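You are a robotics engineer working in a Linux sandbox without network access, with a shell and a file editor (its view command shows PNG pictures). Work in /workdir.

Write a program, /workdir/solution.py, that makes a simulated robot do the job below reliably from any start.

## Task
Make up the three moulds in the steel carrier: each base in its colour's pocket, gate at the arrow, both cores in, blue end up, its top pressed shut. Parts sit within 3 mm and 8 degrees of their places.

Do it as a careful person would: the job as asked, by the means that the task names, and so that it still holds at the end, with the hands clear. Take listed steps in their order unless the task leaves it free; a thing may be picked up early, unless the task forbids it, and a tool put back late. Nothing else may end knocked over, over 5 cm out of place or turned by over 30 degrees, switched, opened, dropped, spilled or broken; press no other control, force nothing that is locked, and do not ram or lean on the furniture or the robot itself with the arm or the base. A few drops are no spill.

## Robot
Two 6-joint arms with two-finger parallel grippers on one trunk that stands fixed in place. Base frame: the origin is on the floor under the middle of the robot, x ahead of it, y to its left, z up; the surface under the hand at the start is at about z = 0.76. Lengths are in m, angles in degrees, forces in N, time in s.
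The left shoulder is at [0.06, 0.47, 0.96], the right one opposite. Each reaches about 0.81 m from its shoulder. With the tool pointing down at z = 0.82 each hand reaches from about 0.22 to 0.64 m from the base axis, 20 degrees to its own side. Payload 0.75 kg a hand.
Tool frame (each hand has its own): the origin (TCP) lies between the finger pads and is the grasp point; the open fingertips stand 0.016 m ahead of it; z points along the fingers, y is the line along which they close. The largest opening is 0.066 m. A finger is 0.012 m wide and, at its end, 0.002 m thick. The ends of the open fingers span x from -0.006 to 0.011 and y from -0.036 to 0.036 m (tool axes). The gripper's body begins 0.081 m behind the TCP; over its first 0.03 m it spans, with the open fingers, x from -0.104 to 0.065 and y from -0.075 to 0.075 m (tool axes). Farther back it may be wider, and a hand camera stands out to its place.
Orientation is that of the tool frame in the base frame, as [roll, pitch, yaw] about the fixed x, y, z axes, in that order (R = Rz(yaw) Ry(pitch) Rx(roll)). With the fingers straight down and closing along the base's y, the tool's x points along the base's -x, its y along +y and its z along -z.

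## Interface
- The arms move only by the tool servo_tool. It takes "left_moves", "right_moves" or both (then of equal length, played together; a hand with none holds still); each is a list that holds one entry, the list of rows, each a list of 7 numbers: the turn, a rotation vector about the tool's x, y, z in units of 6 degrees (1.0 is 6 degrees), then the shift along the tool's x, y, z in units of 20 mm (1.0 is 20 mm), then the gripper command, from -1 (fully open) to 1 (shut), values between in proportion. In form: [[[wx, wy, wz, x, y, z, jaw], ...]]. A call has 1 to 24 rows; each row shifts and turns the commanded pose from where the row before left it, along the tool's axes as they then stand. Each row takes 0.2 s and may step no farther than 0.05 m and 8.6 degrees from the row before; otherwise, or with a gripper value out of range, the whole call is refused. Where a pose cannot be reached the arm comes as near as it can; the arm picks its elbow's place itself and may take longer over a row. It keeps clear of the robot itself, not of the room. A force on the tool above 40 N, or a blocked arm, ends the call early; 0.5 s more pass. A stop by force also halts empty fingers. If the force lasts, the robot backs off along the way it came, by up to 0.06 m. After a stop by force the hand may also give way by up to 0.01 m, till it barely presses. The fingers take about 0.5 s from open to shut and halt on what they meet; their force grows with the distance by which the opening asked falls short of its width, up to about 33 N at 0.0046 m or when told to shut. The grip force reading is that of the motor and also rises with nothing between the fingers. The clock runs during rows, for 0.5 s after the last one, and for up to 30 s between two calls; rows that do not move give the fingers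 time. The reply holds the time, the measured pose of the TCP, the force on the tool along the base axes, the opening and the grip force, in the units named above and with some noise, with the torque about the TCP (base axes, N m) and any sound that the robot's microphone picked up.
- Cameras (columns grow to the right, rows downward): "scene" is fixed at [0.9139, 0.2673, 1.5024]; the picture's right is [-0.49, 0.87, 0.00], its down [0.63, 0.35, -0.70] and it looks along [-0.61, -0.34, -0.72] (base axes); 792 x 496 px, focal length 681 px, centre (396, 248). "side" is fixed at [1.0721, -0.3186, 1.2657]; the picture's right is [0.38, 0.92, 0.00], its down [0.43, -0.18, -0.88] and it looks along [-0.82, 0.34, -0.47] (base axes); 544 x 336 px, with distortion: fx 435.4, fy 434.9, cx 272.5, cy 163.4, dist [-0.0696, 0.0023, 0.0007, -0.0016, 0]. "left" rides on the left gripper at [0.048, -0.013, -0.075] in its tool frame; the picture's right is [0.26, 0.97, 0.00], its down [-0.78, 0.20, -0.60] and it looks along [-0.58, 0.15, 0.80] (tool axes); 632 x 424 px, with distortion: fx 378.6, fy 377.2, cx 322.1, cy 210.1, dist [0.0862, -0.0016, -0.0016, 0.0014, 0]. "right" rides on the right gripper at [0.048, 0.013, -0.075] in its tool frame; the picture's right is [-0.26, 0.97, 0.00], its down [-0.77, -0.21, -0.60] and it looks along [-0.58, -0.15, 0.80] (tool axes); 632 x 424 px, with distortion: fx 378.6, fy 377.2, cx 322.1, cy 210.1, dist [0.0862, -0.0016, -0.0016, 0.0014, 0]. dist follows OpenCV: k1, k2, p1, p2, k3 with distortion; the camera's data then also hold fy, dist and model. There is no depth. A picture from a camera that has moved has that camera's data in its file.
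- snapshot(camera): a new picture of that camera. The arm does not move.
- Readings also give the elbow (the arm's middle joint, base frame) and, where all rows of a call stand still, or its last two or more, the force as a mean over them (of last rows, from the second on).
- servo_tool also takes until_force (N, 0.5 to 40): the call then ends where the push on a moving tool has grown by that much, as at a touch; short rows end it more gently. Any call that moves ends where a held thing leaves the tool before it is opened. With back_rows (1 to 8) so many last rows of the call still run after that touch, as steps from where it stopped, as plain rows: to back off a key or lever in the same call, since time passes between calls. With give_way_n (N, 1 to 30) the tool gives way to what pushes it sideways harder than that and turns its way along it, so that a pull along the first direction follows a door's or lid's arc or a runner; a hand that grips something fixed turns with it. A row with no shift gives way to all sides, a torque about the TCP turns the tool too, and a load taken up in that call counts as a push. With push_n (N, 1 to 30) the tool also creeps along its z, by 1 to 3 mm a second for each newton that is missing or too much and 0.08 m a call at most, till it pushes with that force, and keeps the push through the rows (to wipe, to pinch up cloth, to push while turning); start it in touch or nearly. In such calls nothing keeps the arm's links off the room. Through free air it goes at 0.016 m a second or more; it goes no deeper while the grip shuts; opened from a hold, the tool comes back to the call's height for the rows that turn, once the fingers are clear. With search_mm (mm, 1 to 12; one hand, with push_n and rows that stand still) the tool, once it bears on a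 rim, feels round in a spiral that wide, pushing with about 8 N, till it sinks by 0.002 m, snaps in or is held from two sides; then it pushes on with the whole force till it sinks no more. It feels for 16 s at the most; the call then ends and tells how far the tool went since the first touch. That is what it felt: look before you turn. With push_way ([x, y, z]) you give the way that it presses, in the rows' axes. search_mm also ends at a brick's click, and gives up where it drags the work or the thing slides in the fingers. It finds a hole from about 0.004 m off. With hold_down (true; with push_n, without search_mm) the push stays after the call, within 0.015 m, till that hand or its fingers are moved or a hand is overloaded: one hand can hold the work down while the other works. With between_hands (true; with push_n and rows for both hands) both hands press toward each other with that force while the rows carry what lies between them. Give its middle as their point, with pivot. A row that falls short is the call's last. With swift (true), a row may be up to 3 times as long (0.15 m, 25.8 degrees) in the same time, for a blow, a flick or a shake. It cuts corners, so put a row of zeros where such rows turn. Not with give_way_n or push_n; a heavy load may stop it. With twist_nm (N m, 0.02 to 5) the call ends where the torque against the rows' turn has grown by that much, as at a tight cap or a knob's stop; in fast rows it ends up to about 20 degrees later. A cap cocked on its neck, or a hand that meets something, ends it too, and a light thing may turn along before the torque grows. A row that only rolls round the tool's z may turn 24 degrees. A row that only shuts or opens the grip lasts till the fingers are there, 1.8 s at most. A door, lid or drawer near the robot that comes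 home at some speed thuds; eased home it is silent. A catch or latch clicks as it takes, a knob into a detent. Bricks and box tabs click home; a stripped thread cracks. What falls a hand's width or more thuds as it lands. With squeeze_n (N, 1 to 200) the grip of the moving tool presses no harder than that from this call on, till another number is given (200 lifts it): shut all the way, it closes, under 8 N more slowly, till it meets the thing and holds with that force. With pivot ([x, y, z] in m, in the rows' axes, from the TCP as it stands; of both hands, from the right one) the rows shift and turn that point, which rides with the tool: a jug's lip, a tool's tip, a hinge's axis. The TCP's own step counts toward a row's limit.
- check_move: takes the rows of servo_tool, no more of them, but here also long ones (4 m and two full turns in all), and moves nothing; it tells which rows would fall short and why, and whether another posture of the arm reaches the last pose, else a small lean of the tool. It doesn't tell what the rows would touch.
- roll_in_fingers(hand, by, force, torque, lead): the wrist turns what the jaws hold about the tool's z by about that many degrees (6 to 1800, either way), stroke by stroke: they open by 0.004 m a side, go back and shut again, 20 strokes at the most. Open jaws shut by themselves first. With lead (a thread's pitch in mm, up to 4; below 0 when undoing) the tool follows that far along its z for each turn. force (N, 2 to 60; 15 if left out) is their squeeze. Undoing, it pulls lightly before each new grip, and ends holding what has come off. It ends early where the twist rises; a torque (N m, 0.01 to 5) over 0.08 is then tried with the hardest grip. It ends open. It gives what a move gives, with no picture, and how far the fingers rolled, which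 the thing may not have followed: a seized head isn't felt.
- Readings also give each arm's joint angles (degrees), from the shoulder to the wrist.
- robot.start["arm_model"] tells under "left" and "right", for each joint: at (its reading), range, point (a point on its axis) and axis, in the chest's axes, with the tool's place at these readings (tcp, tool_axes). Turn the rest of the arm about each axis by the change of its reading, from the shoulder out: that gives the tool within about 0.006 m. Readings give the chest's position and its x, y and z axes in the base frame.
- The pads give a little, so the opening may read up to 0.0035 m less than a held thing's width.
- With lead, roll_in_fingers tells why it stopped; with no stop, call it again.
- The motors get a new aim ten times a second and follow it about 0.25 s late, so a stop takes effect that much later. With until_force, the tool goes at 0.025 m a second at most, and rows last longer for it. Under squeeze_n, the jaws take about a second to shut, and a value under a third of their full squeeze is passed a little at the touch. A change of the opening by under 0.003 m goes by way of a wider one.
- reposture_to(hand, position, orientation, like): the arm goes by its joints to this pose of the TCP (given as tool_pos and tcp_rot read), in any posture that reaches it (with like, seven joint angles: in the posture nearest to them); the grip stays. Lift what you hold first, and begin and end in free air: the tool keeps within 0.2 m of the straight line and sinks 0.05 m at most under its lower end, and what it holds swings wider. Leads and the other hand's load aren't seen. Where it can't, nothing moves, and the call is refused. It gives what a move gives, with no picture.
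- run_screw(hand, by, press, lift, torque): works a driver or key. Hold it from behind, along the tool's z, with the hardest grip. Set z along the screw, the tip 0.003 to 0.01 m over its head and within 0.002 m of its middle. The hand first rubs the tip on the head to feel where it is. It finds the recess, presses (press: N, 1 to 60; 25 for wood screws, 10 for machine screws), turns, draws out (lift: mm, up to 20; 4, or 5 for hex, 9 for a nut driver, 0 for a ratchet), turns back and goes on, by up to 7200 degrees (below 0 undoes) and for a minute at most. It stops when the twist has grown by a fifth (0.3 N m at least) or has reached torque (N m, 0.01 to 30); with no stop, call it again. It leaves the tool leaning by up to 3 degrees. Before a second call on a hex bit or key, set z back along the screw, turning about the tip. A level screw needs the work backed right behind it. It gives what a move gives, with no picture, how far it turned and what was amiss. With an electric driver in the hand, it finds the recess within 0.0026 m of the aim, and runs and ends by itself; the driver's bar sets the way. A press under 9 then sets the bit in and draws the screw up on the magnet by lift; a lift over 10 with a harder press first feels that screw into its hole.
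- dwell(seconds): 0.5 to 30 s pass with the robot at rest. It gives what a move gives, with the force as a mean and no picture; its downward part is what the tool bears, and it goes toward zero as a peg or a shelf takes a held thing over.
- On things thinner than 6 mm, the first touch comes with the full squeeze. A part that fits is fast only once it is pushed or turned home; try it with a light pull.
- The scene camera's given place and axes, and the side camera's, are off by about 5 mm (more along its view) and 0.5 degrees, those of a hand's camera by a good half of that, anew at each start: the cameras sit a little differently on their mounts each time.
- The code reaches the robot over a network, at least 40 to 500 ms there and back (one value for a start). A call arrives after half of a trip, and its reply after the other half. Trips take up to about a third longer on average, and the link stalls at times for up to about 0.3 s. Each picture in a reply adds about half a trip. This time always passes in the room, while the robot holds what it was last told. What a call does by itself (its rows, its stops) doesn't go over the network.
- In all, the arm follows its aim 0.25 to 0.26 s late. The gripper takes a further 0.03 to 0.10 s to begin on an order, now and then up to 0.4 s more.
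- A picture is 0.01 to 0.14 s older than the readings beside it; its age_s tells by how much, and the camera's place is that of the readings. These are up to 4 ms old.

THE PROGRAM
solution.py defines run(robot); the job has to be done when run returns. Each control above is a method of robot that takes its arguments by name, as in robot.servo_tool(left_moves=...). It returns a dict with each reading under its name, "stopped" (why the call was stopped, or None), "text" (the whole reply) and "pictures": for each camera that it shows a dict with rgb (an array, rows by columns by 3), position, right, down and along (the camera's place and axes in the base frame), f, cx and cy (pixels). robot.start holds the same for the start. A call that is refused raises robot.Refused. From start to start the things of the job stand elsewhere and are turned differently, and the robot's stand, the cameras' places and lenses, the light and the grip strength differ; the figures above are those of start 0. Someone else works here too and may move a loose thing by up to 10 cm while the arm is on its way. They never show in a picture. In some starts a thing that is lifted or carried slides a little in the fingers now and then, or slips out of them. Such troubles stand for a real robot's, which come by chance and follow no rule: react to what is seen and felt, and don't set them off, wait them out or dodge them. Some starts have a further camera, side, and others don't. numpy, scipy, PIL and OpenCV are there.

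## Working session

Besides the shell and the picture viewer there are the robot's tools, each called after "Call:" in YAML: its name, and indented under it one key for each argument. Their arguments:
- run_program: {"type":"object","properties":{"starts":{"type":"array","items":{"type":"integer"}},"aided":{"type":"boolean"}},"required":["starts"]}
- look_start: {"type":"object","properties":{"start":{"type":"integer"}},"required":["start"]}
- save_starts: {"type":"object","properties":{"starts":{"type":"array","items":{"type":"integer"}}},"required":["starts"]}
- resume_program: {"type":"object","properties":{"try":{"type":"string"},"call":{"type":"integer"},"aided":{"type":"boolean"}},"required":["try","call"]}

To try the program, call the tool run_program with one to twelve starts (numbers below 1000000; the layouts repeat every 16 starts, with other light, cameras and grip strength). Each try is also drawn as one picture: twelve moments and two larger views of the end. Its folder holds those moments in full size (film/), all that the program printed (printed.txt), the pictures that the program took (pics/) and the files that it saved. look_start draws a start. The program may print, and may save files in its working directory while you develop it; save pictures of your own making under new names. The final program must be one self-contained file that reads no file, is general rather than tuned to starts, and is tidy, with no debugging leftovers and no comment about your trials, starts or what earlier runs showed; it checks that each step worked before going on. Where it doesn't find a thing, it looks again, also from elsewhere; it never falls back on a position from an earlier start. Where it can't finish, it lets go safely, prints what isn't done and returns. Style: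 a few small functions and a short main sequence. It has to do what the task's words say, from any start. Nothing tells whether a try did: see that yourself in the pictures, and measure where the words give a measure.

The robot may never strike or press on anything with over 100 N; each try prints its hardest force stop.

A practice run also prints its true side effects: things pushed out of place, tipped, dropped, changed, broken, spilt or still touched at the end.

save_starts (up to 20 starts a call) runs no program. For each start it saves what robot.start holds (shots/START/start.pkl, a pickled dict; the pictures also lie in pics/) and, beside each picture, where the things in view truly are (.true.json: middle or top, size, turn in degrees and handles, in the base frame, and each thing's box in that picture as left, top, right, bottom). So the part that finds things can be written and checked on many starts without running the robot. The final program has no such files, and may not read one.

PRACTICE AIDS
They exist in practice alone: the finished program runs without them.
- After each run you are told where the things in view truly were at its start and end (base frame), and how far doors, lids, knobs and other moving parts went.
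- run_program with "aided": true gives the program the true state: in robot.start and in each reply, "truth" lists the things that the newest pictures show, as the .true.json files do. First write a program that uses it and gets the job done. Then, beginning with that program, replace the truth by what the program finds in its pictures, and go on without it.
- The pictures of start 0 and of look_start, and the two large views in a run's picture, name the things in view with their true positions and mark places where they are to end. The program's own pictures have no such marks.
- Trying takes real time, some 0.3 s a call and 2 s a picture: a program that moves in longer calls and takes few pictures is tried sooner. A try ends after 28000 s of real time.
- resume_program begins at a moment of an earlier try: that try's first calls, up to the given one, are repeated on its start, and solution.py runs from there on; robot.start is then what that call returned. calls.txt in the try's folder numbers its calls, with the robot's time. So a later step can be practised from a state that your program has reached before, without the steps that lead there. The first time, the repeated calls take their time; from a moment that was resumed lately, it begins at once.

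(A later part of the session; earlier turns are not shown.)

```bash
cd /workdir; for s in 55 72; do echo == $s; awk '/ MOVE /{n++} {print n,$0}' runs/015_start$s/log.txt | grep -E "MOVE|miss|PLACED" | awk -v s=$s '(s==55&&$1==6)||(s==72&&($1==5||$1==6))' | cut -c1-170; done
```

```text
== 55
6  281 MOVE left broad/bl [ 460.8    5.5   18.2] y101 t0 s0.92 -> brown [ 445.6  147.1] cost 1.68 tilt 10 10 w18 q [-37. -42.  73.  -9.  54.  61.] cpu 4.4
6  306     miss [  -0.2    1.2   13.2   15.2 -141.9   11.6] TRUE tilt 0 yaw 101.0 z 42 rel [  21. -142.] est [  21.5 -142.1] z 42.7
6  310     miss [ 0.1  0.4 -0.2  2.1 -1.7 58.5] TRUE tilt 1 yaw 88.0 z 88 rel [ 8. -1.] est [ 8.2 -2. ] z 89.3
6  313     miss [-0.   0.2 -0.   0.3 -0.1 21.7] TRUE tilt 1 yaw 88.0 z 50 rel [ 6.  0.] est [ 6.3 -0.4] z 52.9
6  317     miss [ 0.  -0.  -0.6  0.4 -0.3 15.8] TRUE tilt 1 yaw 88.0 z 44 rel [ 6. -1.] est [ 6.4 -0.6] z 46.9
6  318     miss [-0.1 -0.1 -0.5  0.5 -0.5 14.7] TRUE tilt 1 yaw 87.0 z 43 rel [ 6. -1.] est [ 6.4 -0.7] z 45.8
6  320     miss [-0.2 -0.1 -0.5  0.4 -0.6 13.4] TRUE tilt 1 yaw 87.0 z 42 rel [ 6. -1.] est [ 6.4 -0.8] z 44.6
6  324     miss [  0.3   0.3   0.    0.6   0.4  22.7] TRUE tilt 1 yaw 88.0 z 51 rel [ 7.  0.] est [ 6.7  0.1] z 53.9
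6  326     miss [-0.   0.2  0.   0.7 -0.7 22.5] TRUE tilt 1 yaw 88.0 z 51 rel [ 7. -1.] est [ 6.7 -1. ] z 53.7
6  327     miss [-0.1  0.3 -0.1  0.2 -0.3 22.8] TRUE tilt 1 yaw 88.0 z 51 rel [ 6. -1.] est [ 6.2 -0.5] z 54.1
6  330     miss [-0.2 -0.2 -0.1  0.3 -0.1 16.2] TRUE tilt 1 yaw 88.0 z 45 rel [ 6. -1.] est [ 6.2 -0.4] z 47.4
6  332     miss [ 0.  -0.1 -0.2  0.9 -1.1 23.1] TRUE tilt 1 yaw 88.0 z 51 rel [ 7. -2.] est [ 6.9 -1.4] z 54.4
6  338     miss [ 0.1  0.1 -0.   1.1 -2.  23.7] TRUE tilt 1 yaw 88.0 z 52 rel [ 7. -3.] est [ 7.1 -2.3] z 54.9
6  343     miss [ 0.   0.2 -0.1  1.  -0.8 21.6] TRUE tilt 1 yaw 88.0 z 50 rel [ 7. -1.] est [ 7. -1.] z 52.9
6  345     miss [-0.1 -0.   0.4  1.1 -1.6 22.7] TRUE tilt 1 yaw 89.0 z 51 rel [ 7. -2.] est [ 7.1 -1.9] z 53.8
6  348     miss [-0.7 -0.1 -0.2  1.2 -1.4 17.3] TRUE tilt 1 yaw 88.0 z 46 rel [ 7. -2.] est [ 7.2 -1.5] z 48.3
6  351     miss [-0.2 -0.1 -0.2  1.1 -0.7 56.9] TRUE tilt 1 yaw 88.0 z 86 rel [ 7. -1.] est [ 7.  -0.9] z 87.9
6  358     miss [  0.4   0.4   0.1   0.6   1.3  23.3] TRUE tilt 1 yaw 88.0 z 52 rel [ 7.  0.] est [ 6.7  0.9] z 54.4
6  361     miss [-0.2  0.1 -0.6  0.7 -0.5 16.4] TRUE tilt 1 yaw 88.0 z 45 rel [ 7. -1.] est [ 6.7 -0.7] z 47.6
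6  364     miss [ 0.1  0.4 -0.2 -0.4 -1.1 23.2] TRUE tilt 1 yaw 88.0 z 52 rel [ 6. -2.] est [ 5.7 -1.4] z 54.5
6  369     miss [-0.3  0.1  0.  -0.3 -0.7 22.4] TRUE tilt 1 yaw 88.0 z 51 rel [ 6. -2.] est [ 5.7 -0.9] z 53.5
6  373     miss [-0.2 -0.1 -0.1  0.5 -0.3 16.7] TRUE tilt 1 yaw 88.0 z 45 rel [ 6. -1.] est [ 6.5 -0.5] z 47.8
6  379     miss [ 0.1 -0.2 -0.2  2.4 -1.4 22.8] TRUE tilt 1 yaw 88.0 z 51 rel [ 8. -2.] est [ 8.3 -1.7] z 54.2
6  385     miss [-0.   0.2  0.   2.  -0.9 23.1] TRUE tilt 1 yaw 89.0 z 51 rel [ 8. -1.] est [ 8.  -1.1] z 54.3
6  391     miss [-0.2  0.2  0.2  1.6 -0.7 22.4] TRUE tilt 1 yaw 89.0 z 51 rel [ 8. -1.] est [ 7.6 -0.9] z 53.8
6  394     miss [-0.5 -0.1 -0.1  1.8 -1.8 18.4] TRUE tilt 1 yaw 88.0 z 47 rel [ 8. -2.] est [ 7.8 -1.9] z 49.5
6  398     miss [-0.1 -0.2 -0.1  1.  -0.3 57.8] TRUE tilt 1 yaw 89.0 z 87 rel [ 7. -1.] est [ 6.9 -0.6] z 88.9
6  403     miss [ 0.3  0.3  0.1 -0.2  1.3 23.1] TRUE tilt 1 yaw 89.0 z 51 rel [ 6.  1.] est [ 5.9  0.9] z 54.3
6  406     miss [-0.3  0.  -0.1  0.4 -0.1 16.3] TRUE tilt 1 yaw 88.0 z 45 rel [ 7. -1.] est [ 6.4 -0.3] z 47.5
6  409     miss [ 0.   0.1 -0.   0.1 -1.6 22.7] TRUE tilt 1 yaw 88.0 z 51 rel [ 6. -2.] est [ 6.1 -1.9] z 54.0
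6  412     miss [-0.4 -0.1 -0.   1.4 -1.6 17.9] TRUE tilt 1 yaw 88.0 z 46 rel [ 8. -2.] est [ 7.4 -1.8] z 49.2
6  418     miss [  0.1   0.1   0.1   1.6   0.8  20.9] TRUE tilt 1 yaw 89.0 z 49 rel [ 8.  0.] est [ 7.6  0.5] z 52.2
6  422     miss [ 0.1  0.4 -0.3  0.2 -0.3 15.6] TRUE tilt 1 yaw 88.0 z 44 rel [ 6. -1.] est [ 6.3 -0.6] z 46.7
6  425     miss [-0.2 -0.1  0.   0.4 -0.3 11.1] TRUE tilt 1 yaw 88.0 z 40 rel [ 7. -1.] est [ 6.4 -0.6] z 42.2
6  430     miss [-0.2  0.1  0.   0.6 -0.5  0.7] TRUE tilt 1 yaw 88.0 z 30 rel [ 7. -1.] est [ 6.6 -0.7] z 32.2
6  436   PLACED broad/bl [ 446.8  146.3   31.2] y87 t0 s0.98 in brown [   0.     0.   180.     0.3    0.2    0.1] TRUE tilt 0 yaw 87.0 z 30 rel [ 7. -1.] est [ 6.2 -0.7] 
== 72
5  276 MOVE left narrow/bl [430.6 -24.6  20.5] y89 t0 s0.76 sunk -> brown [ 427.3  135. ] cost 1.79 tilt 15 15 w12 q [-46. -46.  80.  13.  45. -55.] cpu 3.6
5  301     miss [   1.1   -0.    -0.8    6.  -159.4   21.3] TRUE tilt 2 yaw -88.0 z 52 rel [  -9. -161.] est [  -9. -160.] z 50.9
5  305     miss [ 0.1  0.  -1.1 -0.4 -2.6 53.3] TRUE tilt 1 yaw -88.0 z 84 rel [-16.  -4.] est [-15.4  -3. ] z 83.2
5  307     miss [ 0.1 -0.  -0.4  0.5 -0.3 22.4] TRUE tilt 1 yaw -87.0 z 52 rel [-15.  -1.] est [-14.5  -0.7] z 51.7
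5  312     miss [-0.2 -0.4 -0.4  1.  -0.6  3.2] TRUE tilt 1 yaw -87.0 z 33 rel [-15.   0.] est [-14.1  -0.9] z 32.2
5  314     miss [-0.2 -0.5 -0.4  1.  -0.6  3.2] TRUE tilt 1 yaw -88.0 z 33 rel [-15.   0.] est [-14.1  -0.9] z 32.2
5  315     miss [-0.2 -0.5 -0.4  1.  -0.6  3.3] TRUE tilt 1 yaw -88.0 z 33 rel [-15.   0.] est [-14.1  -0.9] z 32.2
5  320   PLACED narrow/bl [ 425.9  135.8   29.9] y91 t0 s0.98 in brown [  0.   -0.1 180.    0.    0.1   0. ] TRUE tilt 0 yaw -88.0 z 30 rel [-14.  -1.] est [-14.9  -0.4] 
6  320 MOVE left narrow/bl [ 304.2 -107.4   14.8] y130 t0 s0.90 -> pink [ 424.6  208.9] cost 1.82 tilt 15 15 w15 q [ -40.  -42.   74.   10.   68. -134.] cpu 4.0
6  337     miss [  -1.5   -1.5 -140.5 -120.8 -316.    19.2] TRUE tilt 1 yaw -49.0 z 48 rel [-137. -317.] est [-135.7 -315.9] z 48.6
6  346     miss [ 0.  -1.5 -1.2  0.2 -1.1 57.9] TRUE tilt 1 yaw 91.0 z 89 rel [-15.  -3.] est [-15.2  -1.6] z 88.0
6  351     miss [-0.3 -0.3 -0.3  1.1 -1.4 21.1] TRUE tilt 1 yaw 92.0 z 53 rel [-14.  -4.] est [-14.   -1.7] z 50.9
6  355     miss [ 0.3 -0.3  0.  -0.3 -0.7 21.2] TRUE tilt 1 yaw 93.0 z 53 rel [-15.  -3.] est [-15.4  -1.3] z 51.1
6  357     miss [ 0.1 -0.3 -0.1  1.   0.3 14.1] TRUE tilt 2 yaw 93.0 z 46 rel [-14.  -2.] est [-14.   -0.2] z 44.0
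6  359     miss [ 0.1 -0.4 -0.1  1.3  0.5 13.3] TRUE tilt 2 yaw 93.0 z 46 rel [-14.  -2.] est [-13.8  -0. ] z 43.2
6  360     miss [ 0.1 -0.4 -0.1  1.1  0.6 13. ] TRUE tilt 2 yaw 93.0 z 45 rel [-14.  -1.] est [-14.    0.1] z 42.9
6  365     miss [-0.2 -0.3 -0.6  0.8 -1.5 21.1] TRUE tilt 2 yaw 92.0 z 53 rel [-14.  -3.] est [-14.3  -1.9] z 50.8
6  370     miss [ 0.1 -0.2 -0.4 -0.9 -0.8 23.1] TRUE tilt 2 yaw 93.0 z 55 rel [-16.  -3.] est [-15.9  -1.3] z 53.0
6  375     miss [-0.1 -0.4 -0.2 -0.1 -0.6 23.6] TRUE tilt 2 yaw 93.0 z 55 rel [-15.  -2.] est [-15.2  -1. ] z 53.4
6  376     miss [-0.2 -0.3 -0.3  0.2 -0.5 22.5] TRUE tilt 2 yaw 93.0 z 54 rel [-15.  -2.] est [-14.9  -0.9] z 52.0
6  379     miss [ 0.  -0.3 -0.1  0.7  0.7 14.1] TRUE tilt 2 yaw 93.0 z 46 rel [-14.  -1.] est [-14.4   0.3] z 43.6
6  380     miss [ 0.1 -0.3 -0.1  0.6  1.1 13.7] TRUE tilt 2 yaw 93.0 z 45 rel [-14.  -1.] est [-14.5   0.6] z 43.2
6  382     miss [ 0.3 -0.2 -0.1  0.5  1.3 13.3] TRUE tilt 2 yaw 93.0 z 45 rel [-14.  -1.] est [-14.5   0.8] z 42.7
6  386     miss [ 0.3 -0.  -0.2 -0.3 -1.6 20.7] TRUE tilt 2 yaw 93.0 z 52 rel [-15.  -3.] est [-15.4  -2.1] z 50.3
6  391     miss [-0.1 -0.4 -0.2  1.2 -4.3 22.8] TRUE tilt 2 yaw 93.0 z 55 rel [-14.  -6.] est [-14.   -4.7] z 52.5
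6  394     miss [-0.1  0.  -0.3 -0.4 -1.4 22.5] TRUE tilt 2 yaw 93.0 z 54 rel [-15.  -3.] est [-15.4  -1.8] z 52.3
6  400     miss [-0.2 -0.7 -0.   0.8 -2.9 22.5] TRUE tilt 2 yaw 93.0 z 54 rel [-14.  -4.] est [-14.5  -3.2] z 52.2
6  403     miss [-0.2 -0.6 -0.1  0.2 -2.3 16.1] TRUE tilt 2 yaw 93.0 z 48 rel [-15.  -4.] est [-15.   -2.6] z 45.4
6  405     miss [-1.1  0.3 -0.2 -1.1 -3.  58.1] TRUE tilt 2 yaw 93.0 z 90 rel [-16.  -4.] est [-16.1  -3.1] z 88.1
6  410     miss [-0.1 -0.4 -0.1  1.   0.8 22. ] TRUE tilt 2 yaw 93.0 z 54 rel [-14.  -1.] est [-14.1   0.4] z 51.6
6  413     miss [-0.1 -0.7  0.   2.  -0.3 15.1] TRUE tilt 1 yaw 93.0 z 47 rel [-13.  -2.] est [-13.2  -0.7] z 44.4
6  414     miss [-0.1 -0.6 -0.4  2.1 -0.3 14.9] TRUE tilt 1 yaw 93.0 z 47 rel [-13.  -2.] est [-13.1  -0.7] z 44.3
6  416     miss [ 0.  -0.7 -0.2  1.7  0.1 14.5] TRUE tilt 1 yaw 93.0 z 46 rel [-13.  -2.] est [-13.4  -0.4] z 43.9
6  421     miss [ 0.2 -0.1 -0.2 -2.8 -0.7 20.6] TRUE tilt 2 yaw 93.0 z 53 rel [-17.  -3.] est [-17.8  -1.2] z 50.3
6  423     miss [ 0.1 -0.2 -0.2 -1.5 -1.2 22.8] TRUE tilt 2 yaw 93.0 z 55 rel [-16.  -3.] est [-16.6  -1.6] z 52.6
6  428     miss [-0.3 -0.6  0.1  0.3 -1.5 23.5] TRUE tilt 2 yaw 93.0 z 55 rel [-14.  -3.] est [-14.9  -1.9] z 53.3
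6  430     miss [-0.1 -0.2  0.  -0.4 -0.8 21.4] TRUE tilt 2 yaw 93.0 z 53 rel [-15.  -3.] est [-15.5  -1.2] z 51.0
6  432     miss [ 0.1 -0.5 -0.   0.5 -0.7 14.8] TRUE tilt 2 yaw 93.0 z 47 rel [-14.  -3.] est [-14.6  -1.2] z 44.1
6  434     miss [ 0.1 -0.7 -0.1  1.3 -0.7 15. ] TRUE tilt 2 yaw 93.0 z 47 rel [-14.  -3.] est [-13.9  -1.2] z 44.2
6  435     miss [ 0.1 -0.8 -0.   1.8 -0.6 14.8] TRUE tilt 2 yaw 93.0 z 47 rel [-13.  -3.] est [-13.4  -1. ] z 44.0
6  439     miss [ 0.1  0.1 -0.3  0.4 -1.6 21. ] TRUE tilt 3 yaw 93.0 z 53 rel [-14.  -4.] est [-14.5  -2. ] z 50.5
6  445     miss [ 0.1 -0.2 -0.2  1.2 -1.8 22.7] TRUE tilt 3 yaw 93.0 z 55 rel [-14.  -4.] est [-13.9  -2.2] z 52.4
6  447     miss [ 0.1 -0.1 -0.2  0.3 -1.1 22.3] TRUE tilt 3 yaw 93.0 z 54 rel [-15.  -3.] est [-14.7  -1.6] z 52.1
6  449     miss [ 0.2  0.  -0.2 -0.6  0.3 14. ] TRUE tilt 3 yaw 93.0 z 46 rel [-15.  -2.] est [-15.6  -0.2] z 43.4
6  451     miss [ 0.1 -0.2 -0.1  0.5  1.4 12.7] TRUE tilt 3 yaw 93.0 z 45 rel [-14.  -1.] est [-14.6   0.9] z 41.9
6  455     miss [ 0.3 -0.1  0.1  0.4  1.6  4.1] TRUE tilt 3 yaw 93.0 z 36 rel [-14.  -1.] est [-14.7   1.1] z 33.3
6  459   PLACED narrow/bl [ 425.4  208.1   30. ] y-89 t0 s0.79 in pink [ 0.  -0.   0.   0.1 -0.2 -0. ] TRUE tilt 0 yaw 91.0 z 30 rel [-15.   0.] est [-15.2  -0.4] z 30.0
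```

```bash
cd /workdir; ls; ls src dev; wc -l src/*; cat dev/build.py; cat dev/wrapper.py
```

```text
dev
pics
runs
shots
solution.py
src
start0
tt.py
v
dev:
__pycache__
acc.py
ae.py
ae2.py
ba.py
band.py
bare0.py
bare1.py
build.py
dbg.py
ed.py
f1.py
fing.py
fr.py
fr2.py
hook.py
hue.py
ins.py
kin0.py
kin1.py
lay.py
m1.py
m2.py
mk.py
mk2.py
pm.py
rect.py
rs.py
sheet.py
show.py
sum.py
t1.py
t2.py
t3.py
t4.py
t5.py
t6.py
vis0.py
wb.py
wb2.py
wrapper.py

src:
1_geometry.py
2_things.py
3_vision.py
4_arm.py
5_bench.py
6_plan.py
7_job.py
   61 src/1_geometry.py
  141 src/2_things.py
  302 src/3_vision.py
  212 src/4_arm.py
  269 src/5_bench.py
  108 src/6_plan.py
  288 src/7_job.py
 1381 total
import glob
open('/workdir/solution.py','w').write('\n\n\n'.join(open(f).read().strip('\n') for f in sorted(glob.glob('/workdir/src/*.py')))+'\n')
import sys;sys.path.insert(0,'/workdir/dev')
import hook
def run(robot): hook.run(robot)
```

```bash
cd /workdir; cat src/1_geometry.py src/2_things.py src/3_vision.py
```

```text
"""Make up the three moulds in the steel carrier: bases, then cores, then tops, pressed shut.

The parts are found by fitting their shapes to the edges in the hand cameras' pictures. A first
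survey also calibrates the arms. Each round of the main loop then plans one pick and place from
what was last seen, by way of a bare spot on the table where one grip cannot do it all.
Lengths are in metres and angles in radians; poses are 4 x 4 matrices in the base frame.
"""
from dataclasses import dataclass, replace
from functools import cache
from itertools import product

import cv2
import numpy as np
from numpy.linalg import inv, norm
from scipy.optimize import least_squares
from scipy.spatial.transform import Rotation

MM, DEG = 0.001, np.pi / 180
TABLE = 0.76


# ---------------------------------------------------------------- poses

def pose(R, p=(0, 0, 0)):
    T = np.zeros(np.broadcast_shapes(np.shape(R)[:-2], np.shape(p)[:-1]) + (4, 4))
    T[..., :3, :3], T[..., :3, 3], T[..., 3, 3] = R, p, 1
    return T


def shift(x=0.0, y=0.0, z=0.0):
    return pose(np.eye(3), np.stack(np.broadcast_arrays(x, y, z), -1))


def turn(axis, angle):
    return pose(Rotation.from_rotvec(np.multiply.outer(angle, np.eye(3)["xyz".index(axis)])).as_matrix())


def exp(step):
    """The pose of a step: a rotation vector followed by a shift."""
    return pose(cv2.Rodrigues(np.array(step[:3], float))[0], step[3:])


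def log(T):
    return np.concatenate([Rotation.from_matrix(T[..., :3, :3]).as_rotvec(), T[..., :3, 3]], -1)


def apply(T, points):
    return np.asarray(points) @ np.swapaxes(T[..., :3, :3], -1, -2) + T[..., :3, 3][..., None, :]


def apart(A, B):
    """The distance and the angle between two poses."""
    step = log(inv(A) @ B)
    return norm(step[3:]), norm(step[:3])


def spread(tilt, yaw, across, height):
    """How far a pose may be off, from degrees and millimetres."""
    return np.array([tilt * DEG, tilt * DEG, yaw * DEG, across * MM, across * MM, height * MM])


# ---------------------------------------------------------------- the things and their shapes

POCKETS = {"pink": -74 * MM, "brown": 0.0, "purple": 74 * MM}
CORES = ("broad", "narrow")
SIZE = {"carrier": (226, 98, 14), "base": (45.8, 63.8, 26), "top": (45.8, 63.8, 20),
        "broad": (11.5, 18, 32), "narrow": (11.5, 14.7, 32)}
COUNT = dict.fromkeys(SIZE, 1) | dict.fromkeys(CORES, 3)       # of a kind and colour
SEAT_ON_BASE = {"broad": shift(0, 6 * MM, 8 * MM), "narrow": shift(0, -15 * MM, 8 * MM),
                "top": shift(0, 0, 26 * MM)}
STAND_FLOOR, STAND_TOP = 5 * MM, 14 * MM
FACES = [turn(axis, angle * DEG) for axis, angle in
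         (("x", 0), ("x", 90), ("x", -90), ("y", 90), ("y", -90), ("x", 180))]


@dataclass(eq=False)
class Thing:
    """Its own frame has the origin in the middle of its underside and y toward the gate."""
    kind: str
    colour: str
    T: np.ndarray
    seen_from: float = TABLE - 0.05     # below this height it is hidden, as in the core stand
    holder: object = None               # the thing that it is seated in
    shut: bool = False                  # whether a top has been pressed home
    score: float = 0.0
    weight: np.ndarray = None           # what the last picture told about its pose

    @property
    def size(self):
        return np.array(SIZE[self.kind]) * MM

    @property
    def middle(self):
        return self.T[:3, 3] + self.T[:3, 2] * self.size[2] / 2

    @property
    def upright(self):
        return self.T[2, 2] > 0.9

    def corners(self):
        return apply(self.T, np.array(list(product((-0.5, 0.5), (-0.5, 0.5), (0, 1)))) * self.size)


def resting(kind, x, y, yaw, face=FACES[0], floor=TABLE):
    """The pose of a thing that rests on one of its faces, with its middle above x, y."""
    size = np.array(SIZE[kind]) * MM
    height = abs(face[2, :3]) @ size / 2
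    return shift(x, y, floor + height) @ turn("z", yaw) @ face @ shift(z=-size[2] / 2)


def seat_of(kind, holder, colour):
    """Where a thing belongs in the carrier or in a base."""
    return holder.T @ (shift(POCKETS[colour], -4 * MM, 6 * MM) if kind == "base" else SEAT_ON_BASE[kind])


def twins(kind, T):
    """The poses in which a thing looks the same."""
    return [T, T @ turn("z", np.pi)] if kind in CORES else [T]


def levelled(thing):
    """A thing's pose without the small tilt that is only an error of sight."""
    axis = np.argmax(abs(thing.T[2, :3]))
    up = thing.T[:3, axis] * np.sign(thing.T[2, axis])
    if up[2] < np.cos(5 * DEG):
        return thing.T
    return shift(*thing.middle) @ exp([*np.cross(up, [0, 0, 1]), 0, 0, 0]) @ shift(*-thing.middle) @ thing.T


def settled(thing):
    """A thing's pose, levelled and drawn halfway to what it rests on, so that errors do not add up."""
    T = levelled(thing)
    if thing.holder:
        floors = [seat_of(thing.kind, thing.holder, thing.colour)[2, 3]]
    else:
        floors = [TABLE, TABLE + STAND_FLOOR * (thing.kind in CORES)]
    lift = min(replace(thing, T=T).corners()[:, 2].min() - floors, key=abs)
    return shift(z=-lift / 2) @ T if abs(lift) < 5 * MM else T


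def sits_in(thing, holder):
    """Whether a thing is in its seat in the holder."""
    seats = twins(thing.kind, seat_of(thing.kind, holder, thing.colour))
    return any(np.all(np.less(apart(thing.T, seat), (4 * MM, 5 * DEG))) for seat in seats)


def plate(x, width, y0, y1, z):
    return np.array([[x + side * width / 2, y, z] for side in (-1, 1) for y in (y0, y1)])


def rounded(kind, levels, radius=2.2):
    """Points on a block with round corners; each level is a height and an inset, in mm."""
    half, points = np.array(SIZE[kind][:2]) / 2, []
    for (z, inset), signs, angle in product(levels, product((-1, 1), repeat=2), np.arange(4) * 30 * DEG):
        bend = max(radius - inset, 0.3 * radius)
        points.append([*signs * (half - inset - bend + bend * np.array([np.cos(angle), np.sin(angle)])), z])
    return np.array(points)


@cache
def patches(kind, colour):
    """A thing's convex patches of one paint each, as points in its own frame."""
    if kind == "carrier":
        found = []
        for paint, x in POCKETS.items():
            x /= MM
            arrow = np.array([[x, 32.7, 14], [x + 9, 46, 14], [x - 9, 46, 14]])
            found += [(plate(x, 40, -46.6, -40.6, 14), paint), (plate(x, 39.8, -33.1, 24.8, 6), paint),
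                      (arrow, "dark")]
    elif kind in CORES:
        found = [(rounded(kind, [(0, 1.8), (1.8, 0), (15, 0)]), "pink"),
                 (rounded(kind, [(19.1, 0), (28.9, 0), (32, 2)]), "blue")]
    else:
        edge = [(0, 2.15), (0.29, 1.08), (1.08, 0.29), (2.15, 0)]
        found = [(rounded(kind, edge + [(SIZE[kind][2] - z, inset) for z, inset in edge]), colour)]
        if kind == "base":
            found += [(plate(0, 12.8, -3.7, 15.5, 25.6), "dark"), (plate(0, 12.8, -23, -7.1, 25.6), "dark")]
        else:
            around = np.arange(12) * 30 * DEG
            found.append((np.c_[4.2 * np.cos(around), 16.9 + 4.2 * np.sin(around), np.full(12, 20)], "yellow"))
    return [(points * MM, paint) for points, paint in found]


@cache
def solids(kind):
    """The boxes of a thing that block the view, as lowest and highest corners."""
    if kind == "carrier":
        boxes = [[(x0, -49, 0), (x1, 49, 14)] for x0, x1 in ((-113, -97.6), (-50.4, -23.6), (23.6, 50.4), (97.6, 113))]
        boxes += [[(-113, -49, 0), (113, -36.6, 14)], [(-113, 28.6, 0), (113, 49, 14)]]
    else:
        x, y, z = SIZE[kind]
        boxes = [[(-x / 2, -y / 2, 0), (x / 2, y / 2, 30 if kind in CORES else z)]]
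    return np.array(boxes) * MM


def finger(opening, side):
    """The corners of a finger's wedge, in the tool frame."""
    wedge = np.array([[-1.8, 0, 16.4], [8.1, 0, 16.5], [8.1, 1.7, 16.5],
                      [19.4, 26.6, -40], [-22.1, 5.6, -40], [15.1, 5, -40]]) * MM
    return (wedge + [0, opening / 2, 0]) * [1, side, 1]


# ---------------------------------------------------------------- pictures

PAINTS = {"pink": (305, 350, 0.19), "brown": (6, 29, 0.22), "purple": (250, 292, 0.16),
          "blue": (203, 220, 0.33), "yellow": (30, 50, 0.38)}      # range of hue, least saturation
LAYERS = [*PAINTS, "dark", "red-green", "green-blue", "light"]
DARK, LIGHT = LAYERS.index("dark"), LAYERS.index("light")


def camera_of(picture):
    axes = np.array([picture["right"], picture["down"], picture["along"]]).T
    return pose(Rotation.from_matrix(axes).as_matrix(), picture["position"])


def table_colour(rgb):
    """The usual colour of a picture's bright parts, which are mostly white table."""
    few = rgb[::3, ::3].reshape(-1, 3).astype(np.float32)
    bright = (few.max(1) < 250) & (few.mean(1) > 0.55 * np.percentile(few.mean(1), 90))
    return np.median(few[bright] if bright.any() else few, 0) + 1


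def split_paints(rgb, white):
    """The picture in LAYERS. white is the camera's colour for the table; its brightness varies."""
    r, g, b = cv2.split(cv2.GaussianBlur(rgb.astype(np.float32), (0, 0), 0.6) / white * np.mean(white / table_colour(rgb)))
    u, v, light = r - (g + b) / 2, 0.866 * (g - b), (r + g + b) / 3
    chroma, hue = cv2.cartToPolar(u, v, angleInDegrees=True)
    saturation = chroma / (np.maximum(np.maximum(r, g), b) + 0.05)
    paints = [np.clip(np.minimum(hue - low, high - hue) / 6 + 0.5, 0, 1) * np.clip((saturation - least) / 0.08 + 0.5, 0, 1)
              for low, high, least in PAINTS.values()]
    return np.array(paints + [-np.log(light + 0.05), u, v, light], np.float32)


class Shot:
    """A hand camera's picture, the pose that it was taken from and what the fingers hide of it."""

    def __init__(self, picture, white, camera, tool, opening):
        self.picture, self.layers = picture, split_paints(picture["rgb"], white)
        self.focal = np.array([picture["f"], picture.get("fy", picture["f"])])
        self.centre = np.array([picture["cx"], picture["cy"]])
        self.lens = np.array(picture.get("dist", np.zeros(5)), float)
        self.view, self.eye, self.tool = inv(camera), camera[:3, 3], tool
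        hand = []
        for side in (-1, 1):
            wedge = finger(opening, side)
            root = [[x * MM, side * (y * MM + opening / 2), z * MM]
                    for (x, z), y in product(((23, -43), (26, -50), (14, -42), (-20, -55)), (4, 26))]
            hand += [np.r_[wedge[:3], 1.15 * wedge[3:] - 0.15 * wedge[[2, 0, 1]]], root]
        self.blind = self.cover([apply(tool, points) for points in hand], 5)
        self.blind[:4] = self.blind[-4:] = self.blind[:, :4] = self.blind[:, -4:] = True

    def project(self, points):
        local = apply(self.view, points)
        x, y = (local[..., :2] / np.maximum(local[..., 2:], 0.005)).T
        k1, k2, p1, p2, k3 = self.lens
        r = np.minimum(x * x + y * y, 2)
        gain = 1 + r * (k1 + r * (k2 + r * k3))
        bent = [x * gain + 2 * p1 * x * y + p2 * (r + 2 * x * x), y * gain + p1 * (r + 2 * y * y) + 2 * p2 * x * y]
        return np.array(bent).T * self.focal + self.centre

    def on_level(self, pixels, z):
        """Where the rays through these pixels meet the level z, as x and y."""
        rays = cv2.undistortPoints(((pixels - self.centre) / self.focal)[:, None], np.eye(3), self.lens)[:, 0]
        rays = np.c_[rays, np.ones(len(rays))] @ self.view[:3, :3]
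        return self.eye[:2] + rays[:, :2] * (z - self.eye[2]) / np.minimum(rays[:, 2:], -0.05)

    def border(self, points, pitch=4):
        """Evenly spaced points on the outline of a convex shape, and its direction there."""
        local = apply(self.view, points)
        if local[:, 2].min() < 0.01:
            return np.zeros((2, 0, 3))
        flat = (local[:, :2] / local[:, 2:] * self.focal).astype(np.float32)
        first = cv2.convexHull(flat, returnPoints=False)[:, 0]
        second = np.roll(first, -1)
        lengths = norm(flat[second] - flat[first], axis=1)
        ends = np.cumsum(lengths)
        steps = np.arange(pitch / 2, ends[-1], max(pitch, ends[-1] / 400))
        side = np.searchsorted(ends, steps)
        along = (points[second] - points[first])[side]
        return points[second][side] - along * ((ends[side] - steps) / lengths[side])[:, None], along

    def cover(self, shapes, margin):
        """The pixels that these convex shapes cover."""
        mask = np.zeros(self.layers.shape[1:], np.uint8)
        for points in shapes:
            outline = self.border(points)[0]
            if len(outline) > 2:
                cv2.fillPoly(mask, [np.int32(self.project(outline))], 1)
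        return cv2.dilate(mask, np.ones((2 * margin + 1,) * 2, np.uint8)) > 0

    def within(self, mask, pixels):
        column, row = np.clip(pixels + 0.5, 0, np.array(mask.shape[::-1]) - 1).astype(int).T
        return mask[row, column]

    def read(self, layer, pixels):
        """Values of a layer, or of one layer for each row of pixels."""
        _, rows, columns = self.layers.shape
        u = np.clip(pixels[..., 0], 0, columns - 1)
        v = np.clip(pixels[..., 1], 0, rows - 1) + np.reshape(layer, (-1, 1)) * rows
        return cv2.remap(self.layers.reshape(-1, columns), *np.float32(np.broadcast_arrays(u, v)), cv2.INTER_LINEAR)

    def edges(self, layer, pixels, normals, reach):
        """How far out along each normal the paint ends, and whether it does so within reach."""
        steps = np.arange(-reach - 2, reach + 3)
        values = self.read(layer, pixels[:, None] + normals[:, None] * steps[:, None])
        fall = 0.5 * (values[:, :-4] - values[:, 4:]) + 0.7 * (values[:, 1:-3] - values[:, 3:-1])
        best = np.argmax(np.minimum(fall, 1.3) * (1 - 0.4 * (steps[2:-2] / reach) ** 2) + 0.02 * fall, 1)
        found = fall[np.arange(len(best)), best] > np.where(layer == DARK, 0.35, 0.55)
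        offset, use = steps[2:-2][best].astype(float), np.where((layer == DARK)[:, None], [0, 0, 1], [1, 1, 0])
        for _ in range(2):
            across = pixels[:, None] + normals[:, None] * (offset[:, None] + np.linspace(-2.5, 2.5, 11))[..., None]
            tint = np.stack([self.read(k, across) for k in range(DARK + 1, LIGHT + 1)], -1) * use[:, None]
            tint -= tint[:, -2:].mean(1, keepdims=True)
            inner = tint[:, :2].mean(1, keepdims=True)
            share = (tint * inner).sum(2) / ((inner ** 2).sum(2) + 1e-6)
            offset += np.clip(np.clip(share[:, 1:-1], -0.2, 1.2).sum(1) / 2 - 2.25, -1, 1)
        return offset, found


def in_line(thing, eye, points, margin):
    """Which of the points the thing hides from the eye, and which are seen against it."""
    local = apply(inv(thing.T), np.r_[[eye], points])
    rays = local[0] - local[1:] + 1e-12
    crossings = ((solids(thing.kind) + [[-margin], [margin]])[:, :, None] - local[1:]) / rays
    enter, leave = crossings.min(1).max(2), crossings.max(1).min(2)
    return ((leave > np.maximum(enter, 0)) & (enter < 1)).any(0), (leave > enter).any(0)


def outlines(shot, group, scene):
    """Visible points on the paint borders of a group of things, and the share that is visible."""
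    parts = []
    for index, thing in enumerate(group):
        for points, paint in patches(thing.kind, thing.colour):
            points, along = shot.border(apply(thing.T, points))
            parts.append(np.c_[points, along, np.tile([LAYERS.index(paint), index, thing.seen_from], (len(points), 1))])
    parts = np.concatenate(parts)
    total = len(parts)
    parts = parts[~shot.within(shot.blind, shot.project(parts[:, :3])) & (parts[:, 2] > parts[:, 8])]
    for index, thing in enumerate([*group, *scene]):
        if len(parts) and norm(parts[:, :3] - thing.middle, axis=1).min() < norm(thing.size) / 2 + 0.07:
            own = parts[:, 7] == index
            hidden, against = in_line(thing, shot.eye, parts[:, :3], 0.7 * MM)
            if thing.colour in POCKETS:
                hidden |= against & (parts[:, 6] == LAYERS.index(thing.colour))
            if own.any():
                hidden[own] = in_line(thing, shot.eye, parts[own, :3], -1.2 * MM)[0]
            parts = parts[~hidden]
    return parts[:, :3], parts[:, 3:6], parts[:, 6].astype(int), len(parts) / max(total, 1)


def align(shot, borders, blind, frame, doubt, reaches):
    """The rigid move that lays model borders on the picture's edges.

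    borders(move) gives them; doubt is the move's likely size in the given frame. Also returns the
    share of the border that matches and the weight of that evidence.
    """
    step, move, back = np.zeros(6), np.eye(4), inv(frame)
    for reach in reaches:
        points, along, layer = borders(move)
        if len(points) < 8:
            return np.eye(4), 0.0, np.zeros((6, 6))
        pixels = shot.project(points)
        normals = (shot.project(points + along / 1000) - pixels)[:, ::-1] * [1, -1]
        normals /= norm(normals, axis=1, keepdims=True) + 1e-12
        offset, found = shot.edges(layer, pixels, normals, reach)
        edges, unmoved = pixels + normals * offset[:, None], apply(inv(move), points)
        found &= ~shot.within(blind, edges)
        for _ in range(3):
            points = apply(move, unmoved)
            local = apply(shot.view, points)
            miss = ((edges - shot.project(points)) * normals).sum(1)
            slope = np.c_[normals, -(normals * local[:, :2]).sum(1) / local[:, 2]] * shot.focal[0] / local[:, 2:]
            slope = slope @ shot.view[:3, :3] @ frame[:3, :3]
            slope = np.c_[np.cross(apply(back, points) - step[3:], slope), slope]
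            trusted = slope.T * found / (1 + (3 * miss / reach) ** 2)
            step += np.linalg.solve(trusted @ slope + np.diag(doubt ** -2.0), trusted @ miss - step / doubt ** 2)
            move = frame @ exp(step) @ back
    return move, np.mean(found / (1 + (miss / 1.2) ** 4)), trusted @ slope


def fit(shot, group, scene, doubt, frame=None, reaches=(16, 8, 4, 3)):
    """A copy of the group's first thing where the picture shows the group, moved as one body."""
    def borders(move):
        return outlines(shot, [replace(thing, T=move @ thing.T) for thing in group], scene)[:3]

    lead = group[0]
    frame = shift(*lead.T[:3, 3]) if frame is None else frame
    move, score, weight = align(shot, borders, shot.blind, frame, doubt, reaches)
    return replace(lead, T=move @ lead.T, score=score, weight=weight)


def fit_fingers(shot, opening):
    """The tool's pose as the dark wedges of the fingers show it, and how well they match."""
    def borders(move):
        tool = move @ shot.tool
        points, along = np.concatenate([shot.border(apply(tool, finger(opening, side))) for side in (-1, 1)], 1)
        free = apply(inv(tool), points)[:, 2] > -22 * MM
        return points[free], along[free], np.full(free.sum(), DARK)

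    nothing = np.zeros_like(shot.blind)
    move, score, _ = align(shot, borders, nothing, shot.tool, spread(0.3, 0.3, 2.5, 3), (25, 20, 12, 8, 4, 3))
    return move @ shot.tool, score


def marks(shot, thing):
    """How well a thing's upper face shows its marks, from 0 to 1: holes and ring, dot or blue tip."""
    if thing.kind == "carrier" or apply(inv(thing.T), [shot.eye])[0, 2] < thing.size[2] + 0.02:
        return 0.5
    x, y = np.mgrid[-18:19, -28:29].reshape(2, -1)
    if thing.kind != "base":
        spot = np.hypot(x, y - 17 * (thing.kind == "top")) < 3
        x, y = x[spot], y[spot]
    pixels = shot.project(apply(thing.T, np.c_[x * MM, y * MM, np.full(len(x), thing.size[2])]))
    clear = ~shot.within(shot.blind, pixels)
    if clear.mean() < 0.6:
        return 0.0
    values = shot.read(LAYERS.index({"base": "dark", "top": "yellow"}.get(thing.kind, "blue")), pixels[None])[0]
    if thing.kind != "base":
        return values[clear].mean()
    recess = (abs(x) < 6.5) & (y > -23.5) & (y < 16) & (abs(y + 5.3) > 1.6) | (abs(np.hypot(x, y - 7.5) - 12.2) < 1)
    stack = np.float32([values * clear, recess * clear, clear]).T
    smooth = cv2.GaussianBlur(stack.reshape(37, 57, 3), (0, 0), 3).reshape(-1, 3)[clear]
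    detail = stack[clear, :2] - smooth[:, :2] / smooth[:, 2:]       # what is left without the shadows
    return 1.3 * np.nan_to_num(np.corrcoef(detail.T)[0, 1])


def blobs(shot, paint, taken):
    """The pixels of each patch of a paint outside the mask taken."""
    mask = cv2.morphologyEx(np.uint8((shot.layers[LAYERS.index(paint)] > 0.5) & ~taken), cv2.MORPH_OPEN, np.ones((3, 3)))
    contours = cv2.findContours(mask, cv2.RETR_EXTERNAL, cv2.CHAIN_APPROX_SIMPLE)[0]
    return [contour[:, 0].astype(float) for contour in contours if cv2.contourArea(contour) > 60]


def footprint(shot, blob, z):
    """Middle, heading and area of the rectangle round a blob that is taken to lie at the level z."""
    (x, y), sides, angle = cv2.minAreaRect(np.float32(shot.on_level(blob, z) / MM))
    return x * MM, y * MM, angle * DEG, sides[0] * sides[1]


def guesses(shot, paint, blob, upright, floor):
    """The things, upright or fallen, that a blob of paint could belong to if it rests on that floor."""
    if paint == "blue":
        x, y, yaw, area = footprint(shot, blob, floor + (28 if upright else 8) * MM)
        if not 100 < area < 900:
            return
        for kind, eighth in product(CORES, range(4 if upright else 8)):
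            heading = yaw + eighth * 45 * DEG
            if upright:
                yield Thing(kind, paint, resting(kind, x, y, heading, floor=floor))
                yield Thing(kind, paint, resting(kind, x, y, heading, floor=floor + STAND_FLOOR), floor + STAND_TOP + MM)
            else:
                for face in FACES[1], FACES[3]:
                    yield Thing(kind, paint, resting(kind, x, y, heading, face, floor) @ shift(z=-9.5 * MM))
        return
    x, y, yaw, area = footprint(shot, blob, floor + 12 * MM)
    if 1200 < area < 8000:
        for heading in yaw + np.arange(4) * 90 * DEG:
            for kind, face in product(("base", "top"), FACES[:1] if upright else FACES[1:]):
                yield Thing(kind, paint, resting(kind, x, y, heading, face, floor))
            if upright and floor == TABLE:
                pocket = shift(*footprint(shot, blob, TABLE + 6 * MM)[:2], TABLE) @ turn("z", heading)
                yield Thing("carrier", "steel", pocket @ shift(-POCKETS[paint], 4 * MM))


def near(shot, point):
    """Whether a point is close enough to the camera, and seen steeply enough, to trust the picture."""
    ray = shot.eye - point
    return norm(ray) < min(0.38, 1.6 * ray[2])


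def best_of(shot, candidates, scene, doubt):
    """The candidate that fits the picture best, or None if none fits well and is well in view."""
    rough = sorted((fit(shot, [thing], scene, doubt, reaches=(14, 7)) for thing in candidates),
                   key=lambda thing: -thing.score - 0.3 * marks(shot, thing))
    rated = []
    for thing in (fit(shot, [thing], scene, doubt, reaches=(6, 3, 3)) for thing in rough[:8]):
        marked, visible = marks(shot, thing), outlines(shot, [thing], scene)[3]
        least_score, least_visible = (0.7, 0.45) if thing.upright else (0.78, 0.7)
        if thing.score > least_score and marked >= 0.5 and visible > least_visible:
            rated.append((thing.score + 0.3 * marked + 0.3 * visible, thing))
    return max(rated, key=lambda entry: entry[0], default=(0, None))[1]


def silhouettes(shot, things, margin):
    return shot.cover([apply(thing.T, points) for thing in things for points, _ in patches(thing.kind, thing.colour)]
                      + [thing.corners() for thing in things if thing.kind in CORES], margin)


def discover(shot, known, paints, doubt, stances=(True, False), floors=(TABLE,)):
    """The things that the picture shows besides the known ones, upright (True) or fallen (False)."""
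    seated = [(thing.kind, thing.colour) for thing in known if thing.holder]
    fixed = {name for name in seated if seated.count(name) >= COUNT[name[0]]} | {("carrier", "steel") for _ in seated}
    found, rim = [], cv2.dilate(np.uint8(shot.blind), np.ones((5, 5))) > 0
    for upright, paint in product(stances, paints):
        for blob in blobs(shot, paint, silhouettes(shot, known + found, 3) | shot.blind):
            x, y = shot.on_level(blob, TABLE).mean(0)
            whole = not shot.within(rim, blob).any() or (upright and paint != "blue")
            if whole and near(shot, [x, y, TABLE]) and shot.within(silhouettes(shot, found, 3), blob).mean() < 0.5:
                options = [thing for floor in floors for thing in guesses(shot, paint, blob, upright, floor)
                           if (thing.kind, thing.colour) not in fixed]
                thing = best_of(shot, options, known + found, doubt)
                found += [thing] if thing else []
    return found
```

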